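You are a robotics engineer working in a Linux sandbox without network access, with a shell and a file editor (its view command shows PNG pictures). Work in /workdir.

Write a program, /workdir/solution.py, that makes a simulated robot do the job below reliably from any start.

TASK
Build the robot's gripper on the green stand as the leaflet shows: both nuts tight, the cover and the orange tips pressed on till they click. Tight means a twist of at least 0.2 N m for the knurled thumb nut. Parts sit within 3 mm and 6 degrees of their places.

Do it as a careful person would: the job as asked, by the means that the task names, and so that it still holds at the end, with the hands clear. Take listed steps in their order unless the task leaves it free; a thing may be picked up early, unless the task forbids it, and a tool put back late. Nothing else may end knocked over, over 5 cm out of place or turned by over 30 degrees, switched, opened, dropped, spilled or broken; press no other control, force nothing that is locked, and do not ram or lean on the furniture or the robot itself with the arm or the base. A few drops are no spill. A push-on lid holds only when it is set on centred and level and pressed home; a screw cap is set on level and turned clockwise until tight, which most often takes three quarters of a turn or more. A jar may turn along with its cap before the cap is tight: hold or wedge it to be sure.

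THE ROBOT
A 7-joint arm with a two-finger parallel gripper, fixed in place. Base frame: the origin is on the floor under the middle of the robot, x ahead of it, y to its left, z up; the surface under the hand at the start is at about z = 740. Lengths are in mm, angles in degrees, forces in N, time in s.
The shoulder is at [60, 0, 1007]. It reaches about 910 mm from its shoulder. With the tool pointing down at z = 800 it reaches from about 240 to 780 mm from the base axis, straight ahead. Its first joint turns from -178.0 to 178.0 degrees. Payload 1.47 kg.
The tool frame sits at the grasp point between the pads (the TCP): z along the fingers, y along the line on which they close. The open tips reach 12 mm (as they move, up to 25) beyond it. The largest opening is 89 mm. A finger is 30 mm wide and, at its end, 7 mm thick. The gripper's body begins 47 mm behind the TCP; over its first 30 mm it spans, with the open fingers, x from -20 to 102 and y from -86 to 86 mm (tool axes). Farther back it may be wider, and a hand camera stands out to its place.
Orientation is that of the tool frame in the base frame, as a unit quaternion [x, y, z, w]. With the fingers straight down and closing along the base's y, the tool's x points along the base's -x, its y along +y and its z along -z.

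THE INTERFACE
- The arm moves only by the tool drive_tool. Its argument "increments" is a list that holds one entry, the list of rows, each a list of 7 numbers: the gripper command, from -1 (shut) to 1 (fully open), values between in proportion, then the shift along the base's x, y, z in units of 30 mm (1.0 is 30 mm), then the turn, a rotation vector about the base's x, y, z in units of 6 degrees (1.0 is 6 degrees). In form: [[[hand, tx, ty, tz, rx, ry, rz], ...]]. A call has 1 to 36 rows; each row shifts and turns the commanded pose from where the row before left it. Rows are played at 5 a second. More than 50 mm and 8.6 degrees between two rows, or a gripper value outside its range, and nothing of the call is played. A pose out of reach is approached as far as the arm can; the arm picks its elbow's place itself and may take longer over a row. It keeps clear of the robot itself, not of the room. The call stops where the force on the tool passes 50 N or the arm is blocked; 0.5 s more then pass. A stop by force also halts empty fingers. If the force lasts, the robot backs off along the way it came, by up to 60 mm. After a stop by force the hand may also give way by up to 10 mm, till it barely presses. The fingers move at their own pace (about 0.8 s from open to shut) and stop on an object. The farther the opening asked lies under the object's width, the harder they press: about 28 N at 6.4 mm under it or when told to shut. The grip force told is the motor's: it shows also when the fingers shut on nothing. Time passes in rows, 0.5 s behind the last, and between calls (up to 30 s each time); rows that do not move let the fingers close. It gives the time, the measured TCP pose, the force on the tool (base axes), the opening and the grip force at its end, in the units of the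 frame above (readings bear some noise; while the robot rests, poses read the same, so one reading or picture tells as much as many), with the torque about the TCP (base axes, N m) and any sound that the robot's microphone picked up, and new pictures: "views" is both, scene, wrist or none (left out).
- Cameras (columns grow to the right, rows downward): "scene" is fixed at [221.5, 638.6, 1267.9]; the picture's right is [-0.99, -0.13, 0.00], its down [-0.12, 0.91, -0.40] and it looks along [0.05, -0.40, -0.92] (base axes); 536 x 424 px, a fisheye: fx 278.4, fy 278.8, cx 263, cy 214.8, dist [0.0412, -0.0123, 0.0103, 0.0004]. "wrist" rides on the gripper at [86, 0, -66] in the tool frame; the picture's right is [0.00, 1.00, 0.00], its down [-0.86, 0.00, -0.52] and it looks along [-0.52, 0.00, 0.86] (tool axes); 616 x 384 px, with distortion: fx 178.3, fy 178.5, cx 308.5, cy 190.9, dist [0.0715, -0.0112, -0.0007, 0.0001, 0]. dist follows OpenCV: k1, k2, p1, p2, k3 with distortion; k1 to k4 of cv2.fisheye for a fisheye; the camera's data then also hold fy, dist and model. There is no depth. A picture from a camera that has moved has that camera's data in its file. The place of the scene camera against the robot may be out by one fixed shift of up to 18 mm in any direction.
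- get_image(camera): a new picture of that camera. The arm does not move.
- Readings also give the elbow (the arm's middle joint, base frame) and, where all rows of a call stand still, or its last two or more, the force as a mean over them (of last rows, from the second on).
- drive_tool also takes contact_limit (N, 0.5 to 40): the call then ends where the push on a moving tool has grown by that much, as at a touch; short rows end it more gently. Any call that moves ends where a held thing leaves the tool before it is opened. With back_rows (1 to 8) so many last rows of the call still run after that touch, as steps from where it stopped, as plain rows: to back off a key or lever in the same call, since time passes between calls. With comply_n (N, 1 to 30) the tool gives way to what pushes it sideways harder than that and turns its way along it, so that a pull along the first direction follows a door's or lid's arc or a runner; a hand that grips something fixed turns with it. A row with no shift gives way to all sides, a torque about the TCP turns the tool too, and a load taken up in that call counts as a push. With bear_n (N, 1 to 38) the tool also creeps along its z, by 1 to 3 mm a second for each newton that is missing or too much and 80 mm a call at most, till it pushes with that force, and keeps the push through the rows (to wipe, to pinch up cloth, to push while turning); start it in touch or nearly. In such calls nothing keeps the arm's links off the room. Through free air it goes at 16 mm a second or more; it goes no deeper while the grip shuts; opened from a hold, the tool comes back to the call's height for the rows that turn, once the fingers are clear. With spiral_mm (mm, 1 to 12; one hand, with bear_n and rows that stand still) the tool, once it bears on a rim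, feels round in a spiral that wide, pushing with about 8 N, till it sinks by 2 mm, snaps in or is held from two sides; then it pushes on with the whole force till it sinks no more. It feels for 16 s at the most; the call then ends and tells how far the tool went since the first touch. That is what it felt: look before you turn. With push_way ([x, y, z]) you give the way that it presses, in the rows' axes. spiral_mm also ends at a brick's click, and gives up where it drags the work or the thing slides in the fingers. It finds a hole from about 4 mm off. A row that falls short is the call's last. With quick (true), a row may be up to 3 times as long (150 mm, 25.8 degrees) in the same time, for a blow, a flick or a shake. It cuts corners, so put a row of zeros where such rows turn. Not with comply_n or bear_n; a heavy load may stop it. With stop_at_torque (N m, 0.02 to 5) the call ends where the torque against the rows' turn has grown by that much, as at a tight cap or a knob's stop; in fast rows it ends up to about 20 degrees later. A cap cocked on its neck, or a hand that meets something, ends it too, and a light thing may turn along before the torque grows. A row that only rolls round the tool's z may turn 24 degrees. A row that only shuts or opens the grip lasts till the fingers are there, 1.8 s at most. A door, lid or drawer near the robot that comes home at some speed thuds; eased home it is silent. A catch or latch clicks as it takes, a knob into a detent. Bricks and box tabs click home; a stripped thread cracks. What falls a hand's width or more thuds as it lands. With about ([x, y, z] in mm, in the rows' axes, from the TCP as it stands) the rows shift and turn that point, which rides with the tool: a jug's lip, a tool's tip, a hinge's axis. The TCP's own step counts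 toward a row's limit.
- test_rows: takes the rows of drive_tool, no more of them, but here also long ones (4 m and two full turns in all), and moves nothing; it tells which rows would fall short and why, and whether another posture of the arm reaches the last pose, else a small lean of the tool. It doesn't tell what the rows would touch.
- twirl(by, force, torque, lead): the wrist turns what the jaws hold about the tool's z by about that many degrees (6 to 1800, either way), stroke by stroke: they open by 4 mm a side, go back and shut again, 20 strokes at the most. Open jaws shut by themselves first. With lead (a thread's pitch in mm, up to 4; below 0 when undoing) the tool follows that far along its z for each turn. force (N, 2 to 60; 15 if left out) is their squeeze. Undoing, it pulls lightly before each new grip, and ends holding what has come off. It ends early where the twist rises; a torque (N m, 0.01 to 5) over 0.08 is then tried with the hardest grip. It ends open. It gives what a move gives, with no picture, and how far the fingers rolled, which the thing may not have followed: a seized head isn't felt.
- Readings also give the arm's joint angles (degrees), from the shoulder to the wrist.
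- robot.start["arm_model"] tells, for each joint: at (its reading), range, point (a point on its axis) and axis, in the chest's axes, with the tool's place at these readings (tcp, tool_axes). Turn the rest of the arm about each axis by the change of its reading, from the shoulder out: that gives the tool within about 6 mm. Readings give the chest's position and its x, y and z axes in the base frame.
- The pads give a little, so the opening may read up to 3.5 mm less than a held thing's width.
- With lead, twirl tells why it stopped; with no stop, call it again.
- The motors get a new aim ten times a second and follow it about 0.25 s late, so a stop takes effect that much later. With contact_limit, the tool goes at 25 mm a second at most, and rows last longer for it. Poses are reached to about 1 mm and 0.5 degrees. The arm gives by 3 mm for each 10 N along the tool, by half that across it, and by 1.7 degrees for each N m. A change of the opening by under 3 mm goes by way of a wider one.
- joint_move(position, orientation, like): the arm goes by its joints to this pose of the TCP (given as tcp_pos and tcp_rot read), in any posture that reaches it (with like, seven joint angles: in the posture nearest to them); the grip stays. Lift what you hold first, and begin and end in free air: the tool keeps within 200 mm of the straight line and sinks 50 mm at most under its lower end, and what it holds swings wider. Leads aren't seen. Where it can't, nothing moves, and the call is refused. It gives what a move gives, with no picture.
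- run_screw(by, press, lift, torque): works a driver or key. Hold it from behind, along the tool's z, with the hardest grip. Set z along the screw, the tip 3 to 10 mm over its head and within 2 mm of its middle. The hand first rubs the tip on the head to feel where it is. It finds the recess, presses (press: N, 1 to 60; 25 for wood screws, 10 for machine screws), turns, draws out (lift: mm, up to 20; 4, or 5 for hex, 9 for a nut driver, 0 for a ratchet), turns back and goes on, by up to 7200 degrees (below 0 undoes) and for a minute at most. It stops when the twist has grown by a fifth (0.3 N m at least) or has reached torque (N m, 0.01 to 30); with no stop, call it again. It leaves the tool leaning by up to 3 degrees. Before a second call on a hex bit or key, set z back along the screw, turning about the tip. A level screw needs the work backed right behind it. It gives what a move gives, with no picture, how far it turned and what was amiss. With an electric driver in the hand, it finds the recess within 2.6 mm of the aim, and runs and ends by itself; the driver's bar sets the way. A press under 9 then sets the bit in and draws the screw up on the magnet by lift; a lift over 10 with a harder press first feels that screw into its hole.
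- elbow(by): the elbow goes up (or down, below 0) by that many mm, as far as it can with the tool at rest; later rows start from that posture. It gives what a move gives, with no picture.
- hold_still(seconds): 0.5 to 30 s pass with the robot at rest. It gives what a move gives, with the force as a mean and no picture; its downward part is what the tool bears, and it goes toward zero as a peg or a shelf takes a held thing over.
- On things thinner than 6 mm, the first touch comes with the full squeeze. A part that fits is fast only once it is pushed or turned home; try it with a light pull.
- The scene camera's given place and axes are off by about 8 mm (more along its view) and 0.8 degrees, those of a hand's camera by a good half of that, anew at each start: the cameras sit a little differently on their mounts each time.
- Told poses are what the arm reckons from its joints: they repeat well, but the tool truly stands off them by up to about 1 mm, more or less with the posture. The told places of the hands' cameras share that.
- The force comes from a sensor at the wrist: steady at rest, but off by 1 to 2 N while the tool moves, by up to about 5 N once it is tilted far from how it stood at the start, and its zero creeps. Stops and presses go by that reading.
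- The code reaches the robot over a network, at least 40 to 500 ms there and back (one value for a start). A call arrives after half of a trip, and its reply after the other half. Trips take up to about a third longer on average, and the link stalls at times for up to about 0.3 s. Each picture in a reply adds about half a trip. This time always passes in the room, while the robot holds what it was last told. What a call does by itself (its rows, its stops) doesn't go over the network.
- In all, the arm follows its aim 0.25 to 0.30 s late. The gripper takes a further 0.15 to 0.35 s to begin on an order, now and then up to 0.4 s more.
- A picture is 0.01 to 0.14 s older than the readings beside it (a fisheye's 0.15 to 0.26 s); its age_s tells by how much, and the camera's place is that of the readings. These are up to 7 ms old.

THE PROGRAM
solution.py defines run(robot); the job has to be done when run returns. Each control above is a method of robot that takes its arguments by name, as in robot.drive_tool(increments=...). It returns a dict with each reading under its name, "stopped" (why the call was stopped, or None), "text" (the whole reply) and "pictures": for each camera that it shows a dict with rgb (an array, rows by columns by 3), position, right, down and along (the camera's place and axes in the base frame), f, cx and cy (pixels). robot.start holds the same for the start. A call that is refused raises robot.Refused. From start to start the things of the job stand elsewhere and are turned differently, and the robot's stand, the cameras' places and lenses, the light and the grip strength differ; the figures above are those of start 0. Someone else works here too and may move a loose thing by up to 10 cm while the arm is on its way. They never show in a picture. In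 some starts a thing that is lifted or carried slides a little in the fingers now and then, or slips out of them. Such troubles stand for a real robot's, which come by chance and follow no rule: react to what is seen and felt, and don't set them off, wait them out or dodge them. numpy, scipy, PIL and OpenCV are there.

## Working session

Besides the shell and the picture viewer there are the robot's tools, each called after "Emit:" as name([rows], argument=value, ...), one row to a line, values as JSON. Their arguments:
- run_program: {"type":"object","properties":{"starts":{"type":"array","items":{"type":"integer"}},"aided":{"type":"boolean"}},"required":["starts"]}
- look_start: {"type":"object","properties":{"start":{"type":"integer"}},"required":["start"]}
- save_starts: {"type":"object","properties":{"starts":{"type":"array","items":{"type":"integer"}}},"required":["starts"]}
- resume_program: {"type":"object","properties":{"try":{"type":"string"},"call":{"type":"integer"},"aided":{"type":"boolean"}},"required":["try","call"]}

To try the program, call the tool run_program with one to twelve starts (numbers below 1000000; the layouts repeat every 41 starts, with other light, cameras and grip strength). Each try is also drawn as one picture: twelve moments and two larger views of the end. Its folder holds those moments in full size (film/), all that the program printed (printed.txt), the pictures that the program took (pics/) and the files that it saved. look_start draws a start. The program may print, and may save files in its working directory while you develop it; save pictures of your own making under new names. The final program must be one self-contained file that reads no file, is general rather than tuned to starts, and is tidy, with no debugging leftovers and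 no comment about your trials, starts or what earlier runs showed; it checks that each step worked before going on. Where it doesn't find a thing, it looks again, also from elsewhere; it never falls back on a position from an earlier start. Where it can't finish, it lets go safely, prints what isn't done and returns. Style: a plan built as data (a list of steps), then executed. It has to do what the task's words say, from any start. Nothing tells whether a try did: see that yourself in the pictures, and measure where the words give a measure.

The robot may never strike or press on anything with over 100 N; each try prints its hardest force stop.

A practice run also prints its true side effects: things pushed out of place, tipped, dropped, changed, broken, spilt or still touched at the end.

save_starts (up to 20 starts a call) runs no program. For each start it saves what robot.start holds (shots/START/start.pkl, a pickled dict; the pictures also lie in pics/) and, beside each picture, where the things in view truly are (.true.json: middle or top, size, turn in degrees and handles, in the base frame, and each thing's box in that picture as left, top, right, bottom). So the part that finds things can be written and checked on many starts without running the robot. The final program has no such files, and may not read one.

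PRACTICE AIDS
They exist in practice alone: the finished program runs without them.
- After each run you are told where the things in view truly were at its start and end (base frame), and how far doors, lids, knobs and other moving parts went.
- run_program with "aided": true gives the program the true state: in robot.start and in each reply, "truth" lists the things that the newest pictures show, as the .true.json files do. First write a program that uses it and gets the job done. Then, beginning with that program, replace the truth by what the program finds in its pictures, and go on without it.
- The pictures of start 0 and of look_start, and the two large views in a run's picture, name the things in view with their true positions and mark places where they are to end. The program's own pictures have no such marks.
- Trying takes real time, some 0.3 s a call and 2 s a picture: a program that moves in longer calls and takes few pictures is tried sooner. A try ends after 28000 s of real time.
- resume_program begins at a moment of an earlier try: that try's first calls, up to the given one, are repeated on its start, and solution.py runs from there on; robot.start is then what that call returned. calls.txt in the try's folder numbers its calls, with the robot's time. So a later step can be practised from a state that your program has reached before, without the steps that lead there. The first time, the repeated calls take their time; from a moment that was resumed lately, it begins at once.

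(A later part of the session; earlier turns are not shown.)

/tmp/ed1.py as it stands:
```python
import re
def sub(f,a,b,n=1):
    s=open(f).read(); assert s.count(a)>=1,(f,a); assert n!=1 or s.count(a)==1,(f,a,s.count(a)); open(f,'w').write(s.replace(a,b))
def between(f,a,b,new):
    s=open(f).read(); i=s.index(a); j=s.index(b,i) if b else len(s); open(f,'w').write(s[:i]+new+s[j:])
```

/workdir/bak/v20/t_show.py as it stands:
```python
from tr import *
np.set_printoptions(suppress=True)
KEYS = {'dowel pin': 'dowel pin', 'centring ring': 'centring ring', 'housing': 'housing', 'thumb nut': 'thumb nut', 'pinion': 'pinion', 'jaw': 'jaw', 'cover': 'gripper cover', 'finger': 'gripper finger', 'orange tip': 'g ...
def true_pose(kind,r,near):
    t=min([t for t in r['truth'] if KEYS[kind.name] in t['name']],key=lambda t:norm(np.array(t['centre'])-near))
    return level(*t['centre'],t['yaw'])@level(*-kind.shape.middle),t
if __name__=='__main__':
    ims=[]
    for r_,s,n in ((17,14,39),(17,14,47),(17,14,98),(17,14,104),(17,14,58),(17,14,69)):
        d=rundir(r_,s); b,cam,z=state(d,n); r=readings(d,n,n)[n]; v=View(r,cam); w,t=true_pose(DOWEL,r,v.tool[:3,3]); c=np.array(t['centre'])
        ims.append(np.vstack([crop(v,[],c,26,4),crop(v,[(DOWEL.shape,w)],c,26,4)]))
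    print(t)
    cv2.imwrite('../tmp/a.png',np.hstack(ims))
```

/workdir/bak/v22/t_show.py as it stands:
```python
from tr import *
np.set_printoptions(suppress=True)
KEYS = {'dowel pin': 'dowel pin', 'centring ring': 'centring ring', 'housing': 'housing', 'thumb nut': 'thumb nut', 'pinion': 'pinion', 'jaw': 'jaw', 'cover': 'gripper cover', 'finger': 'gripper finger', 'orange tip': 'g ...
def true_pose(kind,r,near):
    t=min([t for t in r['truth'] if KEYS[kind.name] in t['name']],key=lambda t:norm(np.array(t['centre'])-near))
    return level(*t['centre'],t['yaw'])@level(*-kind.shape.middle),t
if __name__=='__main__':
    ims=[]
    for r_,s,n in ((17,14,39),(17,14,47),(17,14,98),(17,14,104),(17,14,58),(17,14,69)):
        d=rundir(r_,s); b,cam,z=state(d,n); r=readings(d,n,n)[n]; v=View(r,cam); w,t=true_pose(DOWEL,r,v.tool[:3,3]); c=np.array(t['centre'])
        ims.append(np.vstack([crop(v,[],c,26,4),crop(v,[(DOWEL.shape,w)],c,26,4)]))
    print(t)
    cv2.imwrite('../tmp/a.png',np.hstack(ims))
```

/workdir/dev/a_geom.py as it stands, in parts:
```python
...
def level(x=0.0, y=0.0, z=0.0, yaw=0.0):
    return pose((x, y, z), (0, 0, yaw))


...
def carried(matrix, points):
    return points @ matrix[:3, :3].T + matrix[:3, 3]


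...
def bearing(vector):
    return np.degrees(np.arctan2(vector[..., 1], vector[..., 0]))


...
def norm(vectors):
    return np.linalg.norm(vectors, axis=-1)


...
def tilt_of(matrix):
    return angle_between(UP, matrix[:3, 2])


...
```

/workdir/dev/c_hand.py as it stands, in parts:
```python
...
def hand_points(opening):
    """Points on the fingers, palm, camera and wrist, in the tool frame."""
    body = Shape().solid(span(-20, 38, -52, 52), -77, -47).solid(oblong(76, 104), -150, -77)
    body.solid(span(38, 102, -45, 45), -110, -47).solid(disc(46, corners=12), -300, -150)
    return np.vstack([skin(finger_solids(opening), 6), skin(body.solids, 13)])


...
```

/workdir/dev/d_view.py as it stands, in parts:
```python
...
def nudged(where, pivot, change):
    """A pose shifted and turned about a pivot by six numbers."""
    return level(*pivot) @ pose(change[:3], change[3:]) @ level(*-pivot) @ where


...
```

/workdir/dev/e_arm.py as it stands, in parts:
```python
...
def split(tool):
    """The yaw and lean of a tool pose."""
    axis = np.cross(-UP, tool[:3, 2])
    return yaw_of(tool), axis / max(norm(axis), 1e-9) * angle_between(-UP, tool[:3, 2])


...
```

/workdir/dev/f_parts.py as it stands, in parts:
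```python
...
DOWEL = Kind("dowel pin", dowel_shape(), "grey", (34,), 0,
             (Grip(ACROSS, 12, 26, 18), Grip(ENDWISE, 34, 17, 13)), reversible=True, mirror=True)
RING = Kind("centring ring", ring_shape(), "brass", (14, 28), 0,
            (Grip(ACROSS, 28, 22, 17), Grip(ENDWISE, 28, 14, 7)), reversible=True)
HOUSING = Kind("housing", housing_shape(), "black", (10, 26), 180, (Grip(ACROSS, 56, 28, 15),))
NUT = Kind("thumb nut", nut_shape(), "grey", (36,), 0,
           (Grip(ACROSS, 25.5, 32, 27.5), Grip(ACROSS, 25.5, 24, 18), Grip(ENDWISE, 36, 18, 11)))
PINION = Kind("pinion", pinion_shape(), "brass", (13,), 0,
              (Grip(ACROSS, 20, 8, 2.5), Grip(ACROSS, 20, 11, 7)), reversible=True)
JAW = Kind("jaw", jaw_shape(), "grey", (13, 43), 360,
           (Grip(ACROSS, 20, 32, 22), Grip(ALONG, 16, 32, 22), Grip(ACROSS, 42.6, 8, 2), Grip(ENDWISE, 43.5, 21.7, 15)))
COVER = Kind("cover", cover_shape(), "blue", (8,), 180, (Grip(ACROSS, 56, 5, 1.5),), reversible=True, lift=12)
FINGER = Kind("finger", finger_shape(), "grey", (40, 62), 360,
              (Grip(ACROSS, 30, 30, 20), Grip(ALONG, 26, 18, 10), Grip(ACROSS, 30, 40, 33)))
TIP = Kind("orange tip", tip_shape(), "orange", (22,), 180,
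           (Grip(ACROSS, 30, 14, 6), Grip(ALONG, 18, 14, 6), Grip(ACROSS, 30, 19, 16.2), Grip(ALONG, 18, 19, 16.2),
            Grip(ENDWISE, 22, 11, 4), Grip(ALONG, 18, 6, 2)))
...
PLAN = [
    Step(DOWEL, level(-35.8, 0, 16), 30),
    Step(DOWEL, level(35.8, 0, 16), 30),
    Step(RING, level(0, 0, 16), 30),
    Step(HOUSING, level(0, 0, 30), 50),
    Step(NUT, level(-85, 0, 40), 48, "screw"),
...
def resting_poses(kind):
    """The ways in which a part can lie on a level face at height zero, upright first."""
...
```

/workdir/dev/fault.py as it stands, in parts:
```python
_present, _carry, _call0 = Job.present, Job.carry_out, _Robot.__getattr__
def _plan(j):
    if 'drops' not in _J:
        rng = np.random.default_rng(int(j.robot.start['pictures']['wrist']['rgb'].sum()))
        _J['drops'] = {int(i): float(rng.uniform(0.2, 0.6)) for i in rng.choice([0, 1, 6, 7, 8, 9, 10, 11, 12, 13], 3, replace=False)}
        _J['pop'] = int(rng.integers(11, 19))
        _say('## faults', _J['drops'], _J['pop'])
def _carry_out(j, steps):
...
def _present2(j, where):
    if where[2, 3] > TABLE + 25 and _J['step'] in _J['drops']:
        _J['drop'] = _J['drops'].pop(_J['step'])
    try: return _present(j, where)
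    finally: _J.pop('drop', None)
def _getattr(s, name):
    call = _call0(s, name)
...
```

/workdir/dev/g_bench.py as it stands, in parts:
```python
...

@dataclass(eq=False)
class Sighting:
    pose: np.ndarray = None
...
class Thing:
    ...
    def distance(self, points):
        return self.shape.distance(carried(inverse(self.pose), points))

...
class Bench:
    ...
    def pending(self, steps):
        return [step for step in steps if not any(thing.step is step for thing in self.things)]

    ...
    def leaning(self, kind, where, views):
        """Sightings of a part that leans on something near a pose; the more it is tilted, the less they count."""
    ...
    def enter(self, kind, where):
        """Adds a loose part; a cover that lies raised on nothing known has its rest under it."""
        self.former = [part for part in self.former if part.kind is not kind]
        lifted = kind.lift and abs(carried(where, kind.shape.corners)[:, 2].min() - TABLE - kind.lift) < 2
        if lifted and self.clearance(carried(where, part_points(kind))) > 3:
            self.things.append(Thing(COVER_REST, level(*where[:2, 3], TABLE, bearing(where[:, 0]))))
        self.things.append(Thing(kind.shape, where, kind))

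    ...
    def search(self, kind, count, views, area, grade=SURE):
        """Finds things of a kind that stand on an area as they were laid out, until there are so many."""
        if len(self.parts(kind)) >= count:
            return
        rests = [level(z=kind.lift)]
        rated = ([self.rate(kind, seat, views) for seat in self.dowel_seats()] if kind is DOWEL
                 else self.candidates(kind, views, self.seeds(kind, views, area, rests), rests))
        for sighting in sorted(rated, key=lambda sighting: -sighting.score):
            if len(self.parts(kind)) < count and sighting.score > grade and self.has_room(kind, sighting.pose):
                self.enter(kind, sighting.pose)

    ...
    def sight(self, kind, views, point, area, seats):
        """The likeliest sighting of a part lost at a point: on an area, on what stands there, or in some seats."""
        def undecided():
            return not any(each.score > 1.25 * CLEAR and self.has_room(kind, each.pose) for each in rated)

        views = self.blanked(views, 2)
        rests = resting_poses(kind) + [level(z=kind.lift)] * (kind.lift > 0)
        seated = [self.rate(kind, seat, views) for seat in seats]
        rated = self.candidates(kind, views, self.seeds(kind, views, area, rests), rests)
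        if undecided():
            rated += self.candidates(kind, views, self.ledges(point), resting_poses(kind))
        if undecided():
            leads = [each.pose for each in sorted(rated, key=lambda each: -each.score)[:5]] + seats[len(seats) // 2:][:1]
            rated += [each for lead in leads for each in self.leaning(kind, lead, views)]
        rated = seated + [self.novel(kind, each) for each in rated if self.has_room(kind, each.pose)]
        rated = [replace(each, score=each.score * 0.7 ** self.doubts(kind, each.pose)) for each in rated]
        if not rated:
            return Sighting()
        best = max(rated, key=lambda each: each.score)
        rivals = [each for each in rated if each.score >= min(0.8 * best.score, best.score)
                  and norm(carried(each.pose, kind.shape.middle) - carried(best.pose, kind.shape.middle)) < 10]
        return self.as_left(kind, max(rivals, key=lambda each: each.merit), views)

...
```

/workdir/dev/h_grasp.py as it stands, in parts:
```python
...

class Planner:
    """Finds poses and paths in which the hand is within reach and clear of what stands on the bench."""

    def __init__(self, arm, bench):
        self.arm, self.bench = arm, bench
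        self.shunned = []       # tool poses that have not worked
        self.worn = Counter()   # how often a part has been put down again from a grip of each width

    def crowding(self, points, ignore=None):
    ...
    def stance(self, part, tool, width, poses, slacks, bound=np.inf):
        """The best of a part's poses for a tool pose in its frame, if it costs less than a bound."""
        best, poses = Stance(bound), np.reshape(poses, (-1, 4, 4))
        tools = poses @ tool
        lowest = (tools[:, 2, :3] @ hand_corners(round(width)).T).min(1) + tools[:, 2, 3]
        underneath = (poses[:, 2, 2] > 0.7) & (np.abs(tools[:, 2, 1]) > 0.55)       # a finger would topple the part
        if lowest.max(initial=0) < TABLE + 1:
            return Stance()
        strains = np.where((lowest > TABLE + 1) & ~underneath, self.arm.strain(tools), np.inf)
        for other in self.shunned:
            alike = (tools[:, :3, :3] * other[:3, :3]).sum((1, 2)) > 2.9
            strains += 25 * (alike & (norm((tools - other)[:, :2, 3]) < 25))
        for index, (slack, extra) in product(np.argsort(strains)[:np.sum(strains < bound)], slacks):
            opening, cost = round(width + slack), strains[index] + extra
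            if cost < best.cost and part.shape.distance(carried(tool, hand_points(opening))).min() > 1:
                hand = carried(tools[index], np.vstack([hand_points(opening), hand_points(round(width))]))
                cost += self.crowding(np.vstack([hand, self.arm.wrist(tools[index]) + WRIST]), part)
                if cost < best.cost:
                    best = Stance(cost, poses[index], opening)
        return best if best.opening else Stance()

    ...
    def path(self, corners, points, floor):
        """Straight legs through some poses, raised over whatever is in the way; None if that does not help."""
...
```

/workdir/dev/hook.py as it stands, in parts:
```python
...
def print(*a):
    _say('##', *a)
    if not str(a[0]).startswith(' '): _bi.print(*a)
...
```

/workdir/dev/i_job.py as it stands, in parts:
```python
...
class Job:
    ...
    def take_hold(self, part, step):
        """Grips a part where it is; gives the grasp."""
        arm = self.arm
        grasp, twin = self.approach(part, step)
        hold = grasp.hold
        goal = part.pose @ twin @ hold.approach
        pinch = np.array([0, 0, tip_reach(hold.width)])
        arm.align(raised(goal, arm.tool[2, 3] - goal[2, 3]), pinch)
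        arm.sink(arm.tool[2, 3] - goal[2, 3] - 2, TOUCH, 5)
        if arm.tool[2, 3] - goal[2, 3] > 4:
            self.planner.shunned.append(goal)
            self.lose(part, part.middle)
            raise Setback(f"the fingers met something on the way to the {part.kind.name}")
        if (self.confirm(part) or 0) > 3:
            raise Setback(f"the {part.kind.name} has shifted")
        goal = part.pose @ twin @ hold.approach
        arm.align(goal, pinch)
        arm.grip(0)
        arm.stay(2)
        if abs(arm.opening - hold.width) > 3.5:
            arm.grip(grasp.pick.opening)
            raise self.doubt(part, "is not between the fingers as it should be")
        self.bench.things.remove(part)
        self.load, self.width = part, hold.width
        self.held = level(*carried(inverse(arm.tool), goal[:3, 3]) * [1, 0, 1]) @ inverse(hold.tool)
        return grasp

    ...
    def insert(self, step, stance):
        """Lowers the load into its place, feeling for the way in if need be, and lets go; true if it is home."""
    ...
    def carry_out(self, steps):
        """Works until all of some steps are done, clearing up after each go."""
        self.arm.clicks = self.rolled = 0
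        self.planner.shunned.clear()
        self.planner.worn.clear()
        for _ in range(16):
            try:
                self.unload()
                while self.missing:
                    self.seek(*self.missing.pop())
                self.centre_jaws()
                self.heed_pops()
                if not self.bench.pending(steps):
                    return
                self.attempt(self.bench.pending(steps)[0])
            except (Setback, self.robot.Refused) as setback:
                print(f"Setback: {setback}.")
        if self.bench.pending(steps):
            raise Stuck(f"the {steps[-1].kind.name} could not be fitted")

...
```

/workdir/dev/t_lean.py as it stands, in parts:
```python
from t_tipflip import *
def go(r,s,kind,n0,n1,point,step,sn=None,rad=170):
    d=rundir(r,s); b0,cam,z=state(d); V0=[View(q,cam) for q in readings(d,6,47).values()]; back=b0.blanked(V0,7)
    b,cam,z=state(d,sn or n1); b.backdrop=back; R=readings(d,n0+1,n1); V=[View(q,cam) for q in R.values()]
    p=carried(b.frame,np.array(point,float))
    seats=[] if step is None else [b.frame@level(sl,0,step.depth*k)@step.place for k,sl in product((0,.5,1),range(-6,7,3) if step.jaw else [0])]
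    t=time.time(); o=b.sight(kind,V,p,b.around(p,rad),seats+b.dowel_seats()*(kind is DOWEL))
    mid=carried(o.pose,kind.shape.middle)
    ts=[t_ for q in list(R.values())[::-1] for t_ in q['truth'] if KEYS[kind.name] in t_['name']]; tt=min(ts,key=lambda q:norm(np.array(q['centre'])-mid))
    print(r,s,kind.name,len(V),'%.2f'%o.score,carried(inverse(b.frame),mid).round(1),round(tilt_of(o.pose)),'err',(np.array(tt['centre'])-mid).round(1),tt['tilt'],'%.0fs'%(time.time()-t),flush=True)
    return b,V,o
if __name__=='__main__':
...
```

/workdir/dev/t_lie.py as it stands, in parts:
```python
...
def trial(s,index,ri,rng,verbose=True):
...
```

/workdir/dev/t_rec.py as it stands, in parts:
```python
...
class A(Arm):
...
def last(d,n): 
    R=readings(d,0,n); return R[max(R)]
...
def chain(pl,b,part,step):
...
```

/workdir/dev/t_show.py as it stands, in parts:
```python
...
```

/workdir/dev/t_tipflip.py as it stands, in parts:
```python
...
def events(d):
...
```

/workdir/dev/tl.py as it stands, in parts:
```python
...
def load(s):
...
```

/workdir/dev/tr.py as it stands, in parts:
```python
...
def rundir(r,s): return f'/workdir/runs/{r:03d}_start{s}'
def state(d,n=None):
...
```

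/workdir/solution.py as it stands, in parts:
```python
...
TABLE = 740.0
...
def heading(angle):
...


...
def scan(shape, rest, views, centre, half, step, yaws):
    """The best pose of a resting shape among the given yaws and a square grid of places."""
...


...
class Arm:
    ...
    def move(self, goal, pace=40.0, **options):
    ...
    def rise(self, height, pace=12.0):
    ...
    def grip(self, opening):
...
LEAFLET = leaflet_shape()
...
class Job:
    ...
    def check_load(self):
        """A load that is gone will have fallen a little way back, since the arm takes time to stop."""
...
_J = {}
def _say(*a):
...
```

```bash
cd /workdir/dev; cat > /tmp/e.py <<'E'
import sys; sys.path.insert(0,'/tmp')
from ed1 import *
g='g_bench.py'
sub(g,'''            leads = [each.pose for each in sorted(rated, key=lambda each: -each.score)[:5]] + seats[len(seats) // 2:][:1]
            rated += [each for lead in leads for each in self.leaning(kind, lead, views)]
''','''            leads = ranked(rated)[:5] + ranked(seated)[:2]
            rated += [each for lead in leads for each in self.leaning(kind, lead.pose, views)]
''')
sub(g,'''        best = max(rated, key=lambda each: each.score)
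''','''        best = ranked(rated)[0]
''')
sub(g,"for sighting in sorted(rated, key=lambda sighting: -sighting.score):","for sighting in ranked(rated):")
sub(g,'''@dataclass(eq=False)
class Thing:''','''def ranked(sightings):
    return sorted(sightings, key=lambda sighting: -sighting.score)


@dataclass(eq=False)
class Thing:''')
h='h_grasp.py'
sub(h,'''            if cost < best.cost and part.shape.distance(carried(tool, hand_points(opening))).min() > 1:
''','''            if cost < best.cost and passes(part.shape, carried(tool, hand_points(opening)), poses[index][2, :3]):
''')
sub(h,'''class Planner:''','''def passes(shape, points, up):
    """Whether points in a shape's frame are clear of it, and stay so on a way up."""
    near = points[norm(points - shape.middle) < shape.radius + 40]
    return all(shape.distance(near + lift * up).min(initial=9) > room
               for lift, room in ((0, 1), (8, 0.5), (16, 0.5), (28, 0.5), (40, 0.5)))


class Planner:''')
j='i_job.py'
sub(j,"        if abs(arm.opening - hold.width) > 3.5:\n","        if not -3.5 < arm.opening - hold.width < (3.5 if hold.square else 8):\n")
sub(j,"for _ in range(16):","for _ in range(24):")
E
python /tmp/e.py; cat > t_reg.py <<'E'
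from t_lean import *
import os
ev=[]
for d in sorted(glob.glob('/workdir/runs/02[012]_start*')):
    r,s=int(d.split('/')[-1][:3]),int(d.split('start')[1]); seen=set()
    for e in events(d):
        if e['n0'] and e['n0'] not in seen and e['score']<0.5 and e['kind'] is not TIP: ev.append((r,s,e))
        seen.add(e['n0'])
print(len(ev),flush=True)
for r,s,e in ev[int(sys.argv[1])::2]:
    b,_,_=state(rundir(r,s),e['n']); st=[q for q in b.pending(PLAN)[:1] if q.kind is e['kind']]
    print('   old',e['score'],e['mid'],e['tilt'],e['truth'][7:],flush=True)
    try: go(r,s,e['kind'],e['n0'],e['n'],e['pt'],st[0] if st else None)
    except Exception as x: print('ERR',r,s,repr(x))
E
(OMP_NUM_THREADS=1 python t_reg.py 0 > /tmp/reg0.txt 2>&1 &) ; OMP_NUM_THREADS=1 timeout 560 python t_reg.py 1 > /tmp/reg1.txt 2>&1; cat /tmp/reg0.txt /tmp/reg1.txt
```

```text
80
   old 0.27 [-28.9, 13.5, 114.0] 90 d[-1.6, -12.9, -2.0] yaw-174.1 tilt0
20 120 finger 4 0.69 [-31.2  -0.3 112.5] 0 err [ 1.1  0.2 -0.5] 0 190s
   old 0.32 [582.6, 180.0, 16.7] 111 d[-565.1, -179.3, 61.3] yaw-38.4 tilt0
20 120 jaw 4 0.25 [623.7 -95.5   7.9] 111 err [-360.4  496.8   70.1] 0 99s
   old 0.28 [529.5, -98.2, 16.7] 111 d[-512.0, 98.9, 61.3] yaw141.2 tilt0
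20 120 jaw 4 0.24 [626.9 -92.7  16.7] 111 err [-364.6  497.1   61.3] 0 87s
   old 0.37 [-174.0, 10.9, 16.7] 111 d[159.0, 43.5, 28.3] yaw-116.9 tilt141
20 120 jaw 2 0.33 [-174.    10.9   16.7] 111 err [143.1 -81.7  28.3] 141 71s
   old 0.43 [137.8, -12.0, 21.8] 180 d[-120.3, 12.6, 56.3] yaw-106.2 tilt0
80
   old 0.41 [4.5, 59.0, 25.6] 145 d[-15.2, -45.6, 61.4] yaw87.6 tilt45
20 120 jaw 2 0.35 [ 4.5 59.  25.6] 145 err [-43.1 -21.5  61.4] 45 123s
   old 0.28 [586.2, 172.2, 29.5] 98 d[-568.7, -171.6, 48.5] yaw89.7 tilt0
20 120 jaw 4 0.23 [684.1 207.7   7.9] 111 err [-617.6  325.2   70.1] 0 100s
   old 0.4 [606.7, 3.9, 10.6] 145 d[-589.2, -3.2, 67.4] yaw2.4 tilt0
20 120 jaw 4 0.35 [560.1  42.9  16.7] 111 err [-413.4  354.    61.3] 0 129s
   old 0.3 [608.9, 14.2, 21.8] 180 d[-591.3, -13.5, 56.3] yaw-88.7 tilt0
20 120 jaw 4 0.25 [627.2 -89.9  10.6] 145 err [-366.9  495.3   67.4] 0 91s
   old 0.31 [-11.3, 88.3, 16.7] 111 d[-3.7, -33.9, 28.3] yaw158.6 tilt141
```

```bash
cd /workdir/dev; pkill -f t_reg.py; sed -i "s/02\[012\]_start/02[12]_start/; s/e\['score'\]<0.5 and e\['kind'\] is not TIP/e['score']<0.45 and s!=155/" t_reg.py; (OMP_NUM_THREADS=1 python t_reg.py 0 > /tmp/reg0.txt 2>&1 &) ; OMP_NUM_THREADS=1 timeout 570 python t_reg.py 1 > /tmp/reg1.txt 2>&1; cat /tmp/reg0.txt /tmp/reg1.txt
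```

```text
39
   old 0.3 [21.2, -37.9, 30.0] 90 d[337.3, -151.4, 1.0] yaw96.3 tilt0
21 134 finger 4 0.30 [ 21.2 -37.3  30. ] 90 err [ 130.8 -346.1    1. ] 0 164s
   old 0.32 [27.9, -48.2, 30.0] 90 d[330.6, -141.1, 1.0] yaw95.7 tilt0
21 134 finger 2 0.38 [-11.   -1.2 124.3] 23 err [ 128.  -394.4  -93.3] 0 83s
   old 0.31 [-214.5, -110.0, 20.1] 80 d[-6.4, 10.5, -3.1] yaw-0.0 tilt32
21 137 dowel pin 5 0.26 [-213.3  -62.9   31.7] 90 err [-31.3 -20.5 -14.7] 32 39s
   old 0.18 [-22.1, 155.3, 20.8] 77 d[-13.6, -154.3, 12.2] yaw-0.0 tilt0
21 137 dowel pin 4 0.16 [47.5 54.8 17. ] 0 err [-96.8  21.   16. ] 0 33s
   old 0.16 [41.6, 57.9, 19.9] 28 d[-77.3, -56.8, 13.1] yaw-0.0 tilt0
21 137 dowel pin 4 0.20 [31.4 54.1  9.9] 85 err [-85.   10.   23.1] 0 24s
   old 0.35 [141.3, -29.5, 13.6] 21 d[-0.4, 0.1, 0.4] yaw0.1 tilt21
21 139 cover 2 0.73 [141.3 -29.5  13.6] 21 err [-0.2  0.4  0.4] 21 35s
   old 0.23 [-350.8, 15.8, 11.9] 79 d[-5.1, 149.1, -5.9] yaw0.0 tilt90
21 140 dowel pin 7 0.21 [-350.3   16.3   13.8] 108 err [101.2 109.   -7.8] 90 32s
   old 0.29 [-336.4, 29.3, 5.7] 90 d[-19.5, 135.7, 0.3] yaw-0.0 tilt90
21 140 dowel pin 4 0.50 [-356.5  165.7    5.7] 90 err [-0.1 -1.   0.3] 90 1s
   old 0.23 [-210.7, 292.9, 17.0] 0 d[-145.2, -128.0, -11.0] yaw0.0 tilt90
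21 140 dowel pin 4 0.25 [-291.7   12.6   22.1] 26 err [ 62.4 153.  -16.1] 90 26s
   old 0.26 [-380.6, 353.8, 6.8] 91 d[24.7, -188.8, -0.8] yaw-0.0 tilt90
21 140 dowel pin 4 0.21 [-343.1    5.6   18.8] 25 err [103.7 121.6 -12.8] 90 22s
   old 0.33 [-365.2, 164.9, 5.7] 90 d[9.3, -0.0, 0.3] yaw-0.0 tilt90
21 140 dowel pin 4 0.28 [-365.2  164.9    5.7] 90 err [ 6.5 -6.6  0.3] 90 17s
   old 0.4 [-341.0, 17.3, 5.7] 90 d[-14.9, 147.6, 0.3] yaw-0.0 tilt90
21 140 dowel pin 4 0.44 [-356.7  165.5    5.7] 90 err [ 0.1 -1.   0.3] 90 0s
   old 0.43 [-253.9, -40.1, 23.8] 15 d[5.6, -0.1, -1.8] yaw-0.0 tilt0
22 144 dowel pin 4 0.48 [-250.5  -40.4   23.2] 3 err [ 1.8 -1.5 -1.2] 0 24s
   old 0.0 [-36.0, 0.0, 140.4] 0 d[142.4, 65.0, -129.4] yaw-1.0 tilt180
ERR 22 145 ValueError('min() iterable argument is empty')
   old 0.4 [39.9, -138.9, 31.0] 0 d[0.6, -0.9, 0.0] yaw0.6 tilt0
22 149 finger 4 0.40 [  39.9 -138.9   31. ] 0 err [-0.3 -1.1  0. ] 0 20s
   old 0.43 [-165.2, 4.3, 5.7] 90 d[-1.1, -0.8, 0.3] yaw0.0 tilt90
22 151 dowel pin 4 0.43 [-165.2    4.3    5.7] 90 err [-1.4  0.2  0.3] 90 21s
   old 0.4 [-252.3, -90.9, 26.3] 18 d[-1.7, -0.6, 0.7] yaw0.0 tilt25
39
   old 0.34 [-118.4, 70.3, 15.0] 90 d[476.9, -259.7, 16.0] yaw156.6 tilt0
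21 134 finger 2 0.34 [-118.4   70.3   15. ] 90 err [ 153.3 -520.9   16. ] 0 74s
   old 0.29 [0.8, -48.2, 30.0] 90 d[357.7, -141.1, 1.0] yaw97.0 tilt0
21 134 finger 2 0.30 [ -1.9 -48.2  30. ] 90 err [ 154.8 -354.8    1. ] 0 74s
   old 0.22 [-225.7, -88.4, 5.7] 90 d[4.8, -11.1, 11.3] yaw0.0 tilt32
21 137 dowel pin 3 0.22 [-269.2 -118.5   22.7] 90 err [ 47.5 -20.8  -5.7] 32 27s
   old 0.2 [-221.9, -75.5, 5.7] 90 d[1.0, -24.0, 11.3] yaw-0.0 tilt32
21 137 dowel pin 4 0.19 [-113.  -124.3   12.7] 54 err [-58.7  93.9   4.3] 32 39s
   old 0.39 [199.1, -101.0, 17.0] 0 d[1.6, -0.3, 0.0] yaw0.0 tilt180
21 138 dowel pin 4 0.39 [ 199.1 -101.    17. ] 0 err [ 0.9 -1.3  0. ] 180 28s
   old 0.25 [141.4, -29.4, 13.7] 22 d[-0.5, 0.0, 0.3] yaw0.1 tilt21
21 139 cover 2 0.73 [141.4 -29.4  13.7] 22 err [-0.3  0.4  0.3] 21 48s
   old 0.29 [-358.1, 168.1, 5.7] 90 d[2.2, -3.2, 0.3] yaw-0.0 tilt90
21 140 dowel pin 4 0.35 [-358.1  168.1    5.7] 90 err [-0.7 -3.8  0.3] 90 26s
   old 0.2 [-356.4, 165.7, 5.7] 90 d[0.5, -0.8, 0.3] yaw-0.0 tilt90
21 140 dowel pin 4 0.51 [-356.4  165.7    5.7] 90 err [-0.2 -0.9  0.3] 90 1s
   old 0.24 [-266.3, 339.6, 5.7] 90 d[-89.6, -174.7, 0.3] yaw-0.0 tilt90
21 140 dowel pin 4 0.27 [-324.6   -0.    23.3] 23 err [ 94.6 138.7 -17.3] 90 26s
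   old 0.42 [-203.7, 257.0, 27.8] 33 d[-152.2, -92.1, -21.8] yaw0.0 tilt90
21 140 dowel pin 4 0.33 [-203.5  242.1    9.6] 64 err [-162.3   53.3   -3.6] 90 27s
   old 0.32 [-336.6, 29.5, 5.7] 90 d[-19.3, 135.4, 0.3] yaw-0.0 tilt90
21 140 dowel pin 4 0.53 [-356.3  165.8    5.7] 90 err [-0.3 -0.9  0.3] 90 1s
   old 0.22 [-355.5, 13.7, 5.7] 90 d[-0.4, 151.2, 0.3] yaw-0.0 tilt90
21 140 dowel pin 4 0.44 [-357.4  165.     5.7] 90 err [ 0.9 -1.1  0.3] 90 1s
   old 0.43 [-15.4, -101.7, 21.8] 0 d[0.3, -0.2, 0.3] yaw0.4 tilt0
22 145 jaw 4 0.43 [ -15.4 -101.7   21.8] 0 err [ 0.  -0.4  0.3] 0 7s
   old 0.43 [-287.0, -38.9, 22.0] 0 d[0.4, 0.4, 0.0] yaw0.0 tilt0
22 146 dowel pin 4 0.43 [-286.3  -38.    23. ] 5 err [-0.5 -0.1 -1. ] 0 33s
   old 0.3 [40.3, 76.0, 72.0] 90 d[-41.4, -91.6, 21.0] yaw79.6 tilt53
```

```bash
cd /workdir/dev; pkill -f t_reg.py; cat t_plan.py | head -45; python - <<'E'
from tr import *
for k in (DOWEL,RING,NUT,PINION,COVER,FINGER,TIP,HOUSING): print(k.name,[(i,round(tilt_of(r)),round(carried(r,k.shape.middle)[2])) for i,r in enumerate(resting_poses(k))])
E
(OMP_NUM_THREADS=1 python t_lie.py 8 7:1 7:2 7:3 7:4 7:5 7:6 > /tmp/l0.txt 2>&1 &); OMP_NUM_THREADS=1 timeout 570 python t_lie.py 8 12:1 12:2 12:3 10:1 10:2 10:3 4:1 4:2 0:1 2:1 6:1 > /tmp/l1.txt 2>&1; cat /tmp/l0.txt /tmp/l1.txt
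```

```text
from tt import *
from h_grasp import *
NAMES={'centring ring':RING,'dowel pin':DOWEL,'housing':HOUSING,'pinion':PINION,'jaw':JAW,'gripper finger':FINGER,'gripper cover':COVER,'thumb nut':NUT,'grip tip':TIP,'dowel block':HOLDER}
def world(s):
    S,T=layout(s); d=pickle.load(open(f'../shots/{s}/start.pkl','rb'))
    class R: start=d
    arm=Arm(R); b=Bench(S); lf=level(-28,72,0,10) if s==27 else level(0,146)
    for t in T:
        if 'leaflet' in t['name']: lf=inverse(S)@level(*t['centre'][:2],740,t['yaw'])@level(0,-96.5)
        for k,kind in NAMES.items():
            if k in t['name']:
                b.things.append(Thing(kind.shape,level(*t['centre'][:2],t['foot_top_z'][0],t['yaw'])@level(-19*(kind is JAW)),kind))
                if kind is COVER: b.things.append(Thing(COVER_REST,raised(b.things[-1].pose,-12)))
    for p in ((450,-30),(500,70),(550,-30)): b.things.append(Thing(CHUCK.shape,S@level(*p),CHUCK))
    b.room=[Thing(sh,S@p) for sh,p in ((LEAFLET,lf),(WALL,level(-424,0,0,180)),(WALL,level(650)),(WALL,level(0,352,0,90)))]
    b.top=(b.local[...,1]>-236)&~np.any([t.covers(b.grid,0) for t in b.room],0)
    return arm,b,Planner(arm,b)
def put(arm,tool):
    arm.reading=dict(arm.reading,tcp_pos=tool[:3,3],tcp_rot=Rotation.from_matrix(tool[:3,:3]).as_quat()); arm.reading['joint angles']=[0]*6+[arm.spin(tool)]
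if __name__=='__main__':
  for s in map(int,sys.argv[1:]):
    arm,b,pl=world(s); t0=time.time(); o=[]; p=carried(b.frame,np.array([0,-60,200.])); put(arm,tool_pose(p,arm.azimuth(p)-180))
    for st in PLAN:
        place=b.frame@st.place; ps=[p for p in b.parts(st.kind) if p.loose]
        if not ps: b.things.append(Thing(st.kind.shape,place,st.kind)); continue
        p=ps[0]
        for i in range(3):
            g=pl.grasp(p,st,place)
            if g is None: o.append('%s NONE'%st.kind.name); break
            tp=g.pick.where@g.hold.approach; tq=g.put.where@g.hold.tool; H=hand_points(g.pick.opening)
            r1=pl.route(raised(tp,TABLE+72-carried(tp,H)[:,2].min()),H,72); put(arm,tp); b.things.remove(p)
            goal=raised(tq,st.entry-st.place[2,3]+5 if g.direct else 8)
            r2=pl.route(goal,np.vstack([hand_points(round(g.hold.width)),carried(inverse(g.hold.tool),part_points(st.kind))]),25); put(arm,raised(goal,40)); b.things.append(p)
            bad=[r is None or sum(np.isinf(arm.strain(q,0)) for q in r) for r in (r1,r2)]
            if g.hold.cost>4 or not g.direct or g.pick.cost>3 or g.put.cost>5 or any(bad): o.append('%s%s t%d h%.1f p%.1f q%.1f%s'%(st.kind.name.split()[-1],'' if g.direct else ' PARK',g.hold.tilt,g.hold.cost,g.pick.cost,g.put.cost,' ROUTE%s'%bad if any(bad) else ''))
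            p.pose=g.put.where
            if g.direct: break
        p.pose=place; p.loose=False
    print(s,'%.0fs'%(time.time()-t0),' | '.join(o),flush=True)
dowel pin [(0, 0, 17), (1, 90, 6)]
centring ring [(0, 0, 14), (1, 90, 14)]
thumb nut [(0, 0, 18), (1, 90, 13), (2, 180, 18)]
pinion [(0, 0, 6), (1, 90, 10)]
cover [(0, 0, 4), (1, 90, 28), (2, 90, 57)]
finger [(0, 0, 31), (1, 90, 13), (2, 90, 15), (3, 113, 10), (4, 90, 13), (5, 90, 15)]
orange tip [(0, 0, 11), (1, 90, 15), (2, 90, 9), (3, 180, 11)]
housing [(0, 0, 23), (1, 166, 23), (2, 90, 28)]
== jaw 1 5 of 5 Counter({3: 3, 2: 2}) max 22s
== jaw 2 5 of 5 Counter({2: 5}) max 12s
24 jaw 3 cl3 r342 NONE 21s
== jaw 3 4 of 5 Counter({2: 4}) max 21s
== orange tip 1 5 of 5 Counter({2: 5}) max 2s
== orange tip 2 5 of 5 Counter({2: 4, 3: 1}) max 9s
== orange tip 3 5 of 5 Counter({3: 4, 4: 1}) max 10s
== finger 1 5 of 5 Counter({2: 5}) max 3s
== finger 2 5 of 5 Counter({2: 5}) max 0s
== finger 3 5 of 5 Counter({2: 3, 3: 2}) max 10s
== thumb nut 1 5 of 5 Counter({2: 4, 3: 1}) max 12s
== thumb nut 2 5 of 5 Counter({3: 5}) max 4s
== dowel pin 1 5 of 5 Counter({2: 3, 3: 2}) max 8s
32 centring ring 1 cl21 r810 NONE 15s
== centring ring 1 4 of 5 Counter({2: 4}) max 32s
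== pinion 1 5 of 5 Counter({2: 5}) max 8s
```

```bash
cd /workdir/dev; sleep 100; cat /tmp/l0.txt; cat > /tmp/t1.py <<'E'
import sys; sys.path.insert(0,'/workdir/dev')
from t_rec import *
d=rundir(22,150)
for mid,tilt in (((-0.5,-15.8,92.3),53),((2.5,-59.3,15.5),26)):
    b,cam,z=state(d,361); k=COVER; c=carried(b.frame,np.array(mid)); seat=b.frame@PLAN[9].place
    w=nudged(level(*c-carried(seat,k.shape.middle))@seat,c,[0,0,0,*tilt*b.frame[:3,0]]); b.enter(k,w); pl=Planner(A(last(d,361)),b); print('cover',mid); chain(pl,b,b.things[-1],PLAN[9])
d=rundir(22,155)
for n,mid,yaw,ri in ((436,(-157,-163.9,16.7),45,3),(436,(-157,-163.9,16.7),45,6),(573,(-53.7,-115.7,7.9),44,1),(416,(-85,-114,7.9),-176,1)):
    b,cam,z=state(d,n); pl=Planner(A(last(d,n)),b); rest=resting_poses(JAW)[ri]
    w=level(yaw=yaw-bearing(rest[:,0]))@rest; w[:3,3]+=np.array(mid)-carried(w,JAW.shape.middle); b.enter(JAW,b.frame@w); print('jaw',mid,ri); chain(pl,b,b.things[-1],PLAN[8])
E
OMP_NUM_THREADS=1 python /tmp/t1.py
```

```text
== jaw 1 5 of 5 Counter({3: 3, 2: 2}) max 22s
== jaw 2 5 of 5 Counter({2: 5}) max 12s
24 jaw 3 cl3 r342 NONE 21s
== jaw 3 4 of 5 Counter({2: 4}) max 21s
0 jaw 4 cl9 r462 NONE 16s
16 jaw 4 cl5 r428 NONE 33s
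24 jaw 4 cl13 r342 NONE 26s
32 jaw 4 cl30 r402 NONE 20s
== jaw 4 1 of 5 Counter({2: 1}) max 33s
cover (-0.5, -15.8, 92.3)
 to0 w56.0 h0 lean53/0 0s
 DIRECT w56.0 h0 lean0/0 0s
cover (2.5, -59.3, 15.5)
 NONE; tips (30, 1) way [-43. -12.   0.]
 NONE; tips (0, 1) way [-43. -12.   0.]
 to0 w56.0 h8 lean16/0 0s
 DIRECT w56.0 h0 lean0/0 0s
jaw (-157, -163.9, 16.7) 3
 to29 w16.0 h10 lean37/44 8s
 DIRECT w20.0 h0 lean0/0 0s
jaw (-157, -163.9, 16.7) 6
 to29 w16.0 h6 lean11/70 5s
 DIRECT w20.0 h0 lean0/0 0s
jaw (-53.7, -115.7, 7.9) 1
 to111 w43.5 h16 lean25/33 16s
 to29 w16.0 h6 lean11/70 5s
 DIRECT w20.0 h0 lean0/0 0s
jaw (-85, -114, 7.9) 1
 to111 w43.5 h12 lean44/21 15s
 to29 w16.0 h6 lean11/70 5s
 DIRECT w20.0 h0 lean0/0 0s
```

```bash
cd /workdir/dev; cat /tmp/l0.txt | tail -5; grep -E "^## (sight|grasp|Setb|drag)" ../runs/021_start132/log.txt | grep -A14 -m1 "t145" | cut -c1-130; grep -l "t145" ../runs/02[12]*/log.txt; cat > /tmp/t1.py <<'E'
import sys; sys.path.insert(0,'/workdir/dev')
from t_lie import *
import h_grasp
h_grasp.passes=lambda shape,points,up: shape.distance(points).min()>1
rng=np.random.default_rng(0)
for s in (0,8,16,24,32): trial(s,7,4,rng)
E
OMP_NUM_THREADS=1 python /tmp/t1.py
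```

```text
0 jaw 4 cl9 r462 NONE 16s
16 jaw 4 cl5 r428 NONE 33s
24 jaw 4 cl13 r342 NONE 26s
32 jaw 4 cl30 r402 NONE 20s
== jaw 4 1 of 5 Counter({2: 1}) max 33s
## sight jaw 0.53 [-158.2, -100.1, 10.6] y-121 t145 TRUTH d[0.0, -1.0, 0.4] yaw-0.2 tilt145
## grasp jaw [-158.2, -100.1, 10.6] y-121 t145 direct False lean 9/47 to t111 w42 h15.0 p0.7 q2.4
## sight jaw 0.58 [-95.7, -165.7, 7.9] y-10 t111 TRUTH d[0.5, -1.2, 0.1] yaw-0.7 tilt112
## grasp jaw [-95.7, -165.7, 7.9] y-10 t111 direct False lean 21/69 to t29 w43 h5.5 p1.4 q3.5
## sight jaw 0.54 [-39.1, -142.7, 7.9] y-71 t111 TRUTH d[0.4, -0.1, 0.1] yaw0.1 tilt112
## grasp jaw [-39.1, -142.7, 7.9] y-71 t111 direct False lean 44/59 to t29 w43 h8.5 p2.3 q3.0
## sight jaw 0.61 [-38.5, -199.1, 7.9] y-136 t111 TRUTH d[1.2, -0.3, 0.1] yaw-0.2 tilt112
## grasp jaw [-38.5, -199.1, 7.9] y-136 t111 direct False lean 21/69 to t29 w43 h5.5 p1.2 q3.5
## sight jaw 0.56 [-43.3, -145.6, 7.9] y-69 t111 TRUTH d[0.4, -0.1, 0.1] yaw0.1 tilt112
## grasp jaw [-43.3, -145.6, 7.9] y-69 t111 direct False lean 44/59 to t29 w43 h8.5 p2.3 q3.0
## sight jaw 0.59 [-44.7, -197.4, 7.9] y-133 t111 TRUTH d[0.3, -0.5, 0.1] yaw-0.5 tilt112
## grasp jaw [-44.7, -197.4, 7.9] y-133 t111 direct False lean 21/69 to t29 w43 h5.5 p1.2 q3.5
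## sight jaw 0.53 [-46.7, -147.1, 7.9] y-66 t111 TRUTH d[0.3, -0.6, 0.1] yaw-0.6 tilt112
## grasp jaw [-46.7, -147.1, 7.9] y-66 t111 direct False lean 44/59 to t29 w43 h8.5 p2.3 q3.0
## sight jaw 0.61 [-45.8, -203.0, 7.9] y-135 t111 TRUTH d[0.8, 0.1, 0.1] yaw-0.7 tilt112
../runs/021_start132/log.txt
0 jaw 4 cl7 r462 NONE 41s
8 jaw 4 cl18 r492 to111 w42 h15 lean9/47 > to111 w43 h12 lean44/21 > to29 w16 h4 lean11/70 42s
16 jaw 4 cl30 r428 to29 w42 h15 lean62/52 > DIRECT w20 h0 lean0/0 18s
24 jaw 4 cl26 r342 to29 w42 h4 lean70/44 > DIRECT w20 h0 lean0/0 7s
32 jaw 4 cl3 r402 to29 w42 h15 lean62/52 > DIRECT w20 h0 lean0/0 16s
```

```bash
cd /workdir/dev; cat > /tmp/e.py <<'E'
import sys; sys.path.insert(0,'/tmp')
from ed1 import *
h='h_grasp.py'
between(h,"def passes(","class Planner:",'''def hindrance(shape, points, up):
    """A cost for points in a shape's frame: infinite if they touch it, high if they would on their way up."""
    near = points[norm(points - shape.middle) < shape.radius + 40]
    if shape.distance(near).min(initial=9) <= 1:
        return np.inf
    gap = min(shape.distance(near + lift * up).min(initial=9) for lift in (8, 16, 28, 40))
    return 5 * np.clip(1.5 - gap, 0, 5)


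''')
sub(h,'''            opening, cost = round(width + slack), strains[index] + extra
            if cost < best.cost and passes(part.shape, carried(tool, hand_points(opening)), poses[index][2, :3]):
''','''            opening, cost = round(width + slack), strains[index] + extra
            if cost < best.cost:
                cost += hindrance(part.shape, carried(tool, hand_points(opening)), poses[index][2, :3])
            if cost < best.cost:
''')
E
python /tmp/e.py; cat > /tmp/t2.py <<'E'
import sys; sys.path.insert(0,'/workdir/dev')
from t_lie import *
rng=np.random.default_rng(0)
for ri in map(int,sys.argv[1:]):
  for s in (0,8,16,24,32): trial(s,7,ri,rng)
E
(OMP_NUM_THREADS=1 python /tmp/t2.py 4 5 > /tmp/l0.txt &); OMP_NUM_THREADS=1 timeout 570 python /tmp/t2.py 3 6 1; cat /tmp/l0.txt
```

```text
0 jaw 3 cl6 r462 to0 w16 h10 lean37/73 > DIRECT w20 h0 lean0/0 1s
8 jaw 3 cl14 r492 to0 w16 h10 lean37/73 > DIRECT w20 h0 lean0/0 1s
16 jaw 3 cl1 r428 to111 w16 h14 lean10/0 > to29 w16 h4 lean11/70 > DIRECT w20 h0 lean0/0 26s
24 jaw 3 cl4 r342 to29 w16 h4 lean11/70 > DIRECT w20 h0 lean0/0 5s
32 jaw 3 cl26 r402 to29 w16 h4 lean11/70 > DIRECT w20 h0 lean0/0 5s
0 jaw 6 cl14 r462 to29 w16 h6 lean11/70 > DIRECT w20 h0 lean0/0 6s
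8 jaw 6 cl23 r492 to111 w16 h6 lean0/0 > to29 w16 h6 lean11/70 > DIRECT w20 h0 lean0/0 20s
16 jaw 6 cl4 r428 to111 w43 h12 lean23/23 > to29 w16 h6 lean11/70 > DIRECT w20 h0 lean0/0 26s
24 jaw 6 cl2 r342 NONE 21s
32 jaw 6 cl30 r402 to29 w16 h6 lean11/70 > DIRECT w20 h0 lean0/0 6s
0 jaw 1 cl2 r462 to111 w43 h12 lean44/21 > to29 w16 h6 lean11/70 > DIRECT w20 h0 lean0/0 24s
8 jaw 1 cl11 r492 NONE 15s
16 jaw 1 cl7 r428 to111 w16 h14 lean36/0 > to29 w16 h6 lean11/70 > DIRECT w20 h0 lean0/0 33s
24 jaw 1 cl30 r342 to111 w43 h12 lean44/21 > to29 w16 h6 lean11/70 > DIRECT w20 h0 lean0/0 24s
32 jaw 1 cl16 r402 to111 w43 h12 lean44/21 > to29 w16 h6 lean11/70 > DIRECT w20 h0 lean0/0 24s
0 jaw 4 cl7 r462 NONE 39s
8 jaw 4 cl18 r492 to111 w42 h15 lean9/47 > to111 w43 h12 lean44/21 > to29 w16 h6 lean11/70 42s
16 jaw 4 cl30 r428 to29 w42 h15 lean62/52 > DIRECT w20 h0 lean0/0 16s
24 jaw 4 cl26 r342 to29 w42 h4 lean70/44 > DIRECT w20 h0 lean0/0 6s
32 jaw 4 cl3 r402 to29 w42 h15 lean62/52 > DIRECT w20 h0 lean0/0 14s
0 jaw 5 cl16 r462 to111 w42 h15 lean44/47 > to29 w42 h24 lean36/59 > DIRECT w20 h1 lean10/10 34s
8 jaw 5 cl19 r492 to97 w42 h8 lean22/60 > to28 w42 h5 lean15/53 > DIRECT w20 h0 lean0/0 28s
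16 jaw 5 cl16 r428 to97 w42 h8 lean22/60 > to28 w42 h5 lean7/61 > DIRECT w16 h2 lean0/0 27s
24 jaw 5 cl22 r342 to97 w42 h4 lean68/14 > to28 w42 h8 lean55/13 > DIRECT w20 h0 lean0/0 25s
```

```bash
cd /workdir/dev; cat > /tmp/e.py <<'E'
import sys; sys.path.insert(0,'/tmp')
from ed1 import *
f='fault.py'
sub(f,"rng.choice([0, 1, 6, 7, 8, 9, 10, 11, 12, 13], 3, replace=False)}","rng.choice([7, 8, 12, 13], 1, replace=False)}")
sub(f,"        _J['pop'] = int(rng.integers(11, 19))\n","""        _J['over'] = {int(i): (*(heading(rng.uniform(0, 360)) * rng.uniform(3, 11))[:2].round(1).tolist(), 3.0) for i in rng.choice(14, 2, replace=False)}
        _J['pop'] = 99
""")
sub(f,"_J['drops'], _J['pop'])","_J['drops'], _J['over'])")
sub(f,"""    try: return _present(j, where)
    finally: _J.pop('drop', None)
""","""    try: _present(j, where)
    finally: _J.pop('drop', None)
    if where[2, 3] > TABLE + 25 and norm((where - j.bench.frame)[:2, 3]) < 95 and _J['step'] in _J['over'] and j.load.kind is PLAN[_J['step']].kind:
        off = _J['over'].pop(_J['step']); _say('## FORCED DROP over', j.load.kind.name, off)
        j.arm.move(level(*off) @ j.arm.tool, 10)
        j.arm.grip(j.width + 12); j.arm.rise(35); j.arm.grip(0); j.arm.rise(-20 * 0); j.check_load()
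""")
E
python /tmp/e.py; python build.py dev; cat fault.py >> ../solution.py; python -c "import ast;ast.parse(open('../solution.py').read())"; cat build.py; awk 'length>120' [a-i]_*.py
```

```text
import glob,re,sys
parts=[re.sub(r'^from [a-z]_\w+ import \*\n','\n\n',open(f).read()) for f in sorted(glob.glob('/workdir/dev/[a-i]_*.py'))]
s=''.join(parts)
if 'dev' in sys.argv: s+='\n\n'+open('/workdir/dev/hook.py').read()
open('/workdir/solution.py','w').write(s)
        leaflet = scan(LEAFLET, level(z=TABLE), views, self.grid[cell], 24, 2, bearing(self.frame[:, 0]) + yaw + np.arange(-2, 2.1))
        """Poses to a goal that keep points of the tool frame clear and above a floor: directly, or by the stand's front."""
        """The tool pose and the opening with which the fingertips rest on a part's top, upright if possible; or None."""
```

```bash
cd /workdir/dev; cat > /tmp/e.py <<'E'
import sys; sys.path.insert(0,'/tmp')
from ed1 import *
sub('g_bench.py',"        leaflet = scan(LEAFLET, level(z=TABLE), views, self.grid[cell], 24, 2, bearing(self.frame[:, 0]) + yaw + np.arange(-2, 2.1))\n",
"        yaws = bearing(self.frame[:, 0]) + yaw + np.arange(-2, 2.1)\n        leaflet = scan(LEAFLET, level(z=TABLE), views, self.grid[cell], 24, 2, yaws)\n")
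sub('h_grasp.py','"""Poses to a goal that keep points of the tool frame clear and above a floor: directly, or by the stand\'s front."""','"""Poses to a goal that keep points of the tool frame clear and above a floor; direct ones, or by a hub."""')
sub('h_grasp.py','"""The tool pose and the opening with which the fingertips rest on a part\'s top, upright if possible; or None."""','"""The tool pose, upright if possible, and the opening that set the fingertips on a part\'s top; or None."""')
E
python /tmp/e.py; python build.py dev; cat fault.py >> ../solution.py; python -c "import ast;ast.parse(open('../solution.py').read())"; cat a_geom.py
```

```text
import re
from collections import Counter
from contextlib import suppress
from copy import copy
from dataclasses import dataclass, replace
from functools import lru_cache
from itertools import product

import cv2
import numpy as np
from scipy import ndimage
from scipy.spatial import ConvexHull
from scipy.spatial.transform import Rotation

TABLE = 740.0
UP = np.array([0.0, 0.0, 1.0])


# ---------------------------------------------------------------- poses (4 x 4 matrices, mm and degrees)

def pose(at=(0, 0, 0), turn=(0, 0, 0)):
    """The pose at a point, turned by a rotation vector."""
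    matrix = np.eye(4)
    matrix[:3, :3] = cv2.Rodrigues(np.radians(np.asarray(turn, float)))[0]
    matrix[:3, 3] = at
    return matrix


def level(x=0.0, y=0.0, z=0.0, yaw=0.0):
    return pose((x, y, z), (0, 0, yaw))


def inverse(matrix):
    return np.linalg.inv(matrix)


def carried(matrix, points):
    return points @ matrix[:3, :3].T + matrix[:3, 3]


def turn_of(matrix):
    return Rotation.from_matrix(matrix[:3, :3]).as_rotvec(degrees=True)


def bearing(vector):
    return np.degrees(np.arctan2(vector[..., 1], vector[..., 0]))


def heading(angle):
    return np.stack([np.cos(np.radians(angle)), np.sin(np.radians(angle)), 0.0 * angle], -1)


def wrapped(angle):
    return (angle + 180) % 360 - 180


def norm(vectors):
    return np.linalg.norm(vectors, axis=-1)


def angle_between(a, b):
    return np.degrees(np.arccos(np.clip(a @ b, -1, 1)))


def raised(matrix, height):
    return level(z=height) @ matrix


def tilt_of(matrix):
    return angle_between(UP, matrix[:3, 2])


def ground_grid(xs, ys):
    return np.stack(np.meshgrid(xs, ys, [0.0]), -1)[:, :, 0]
```

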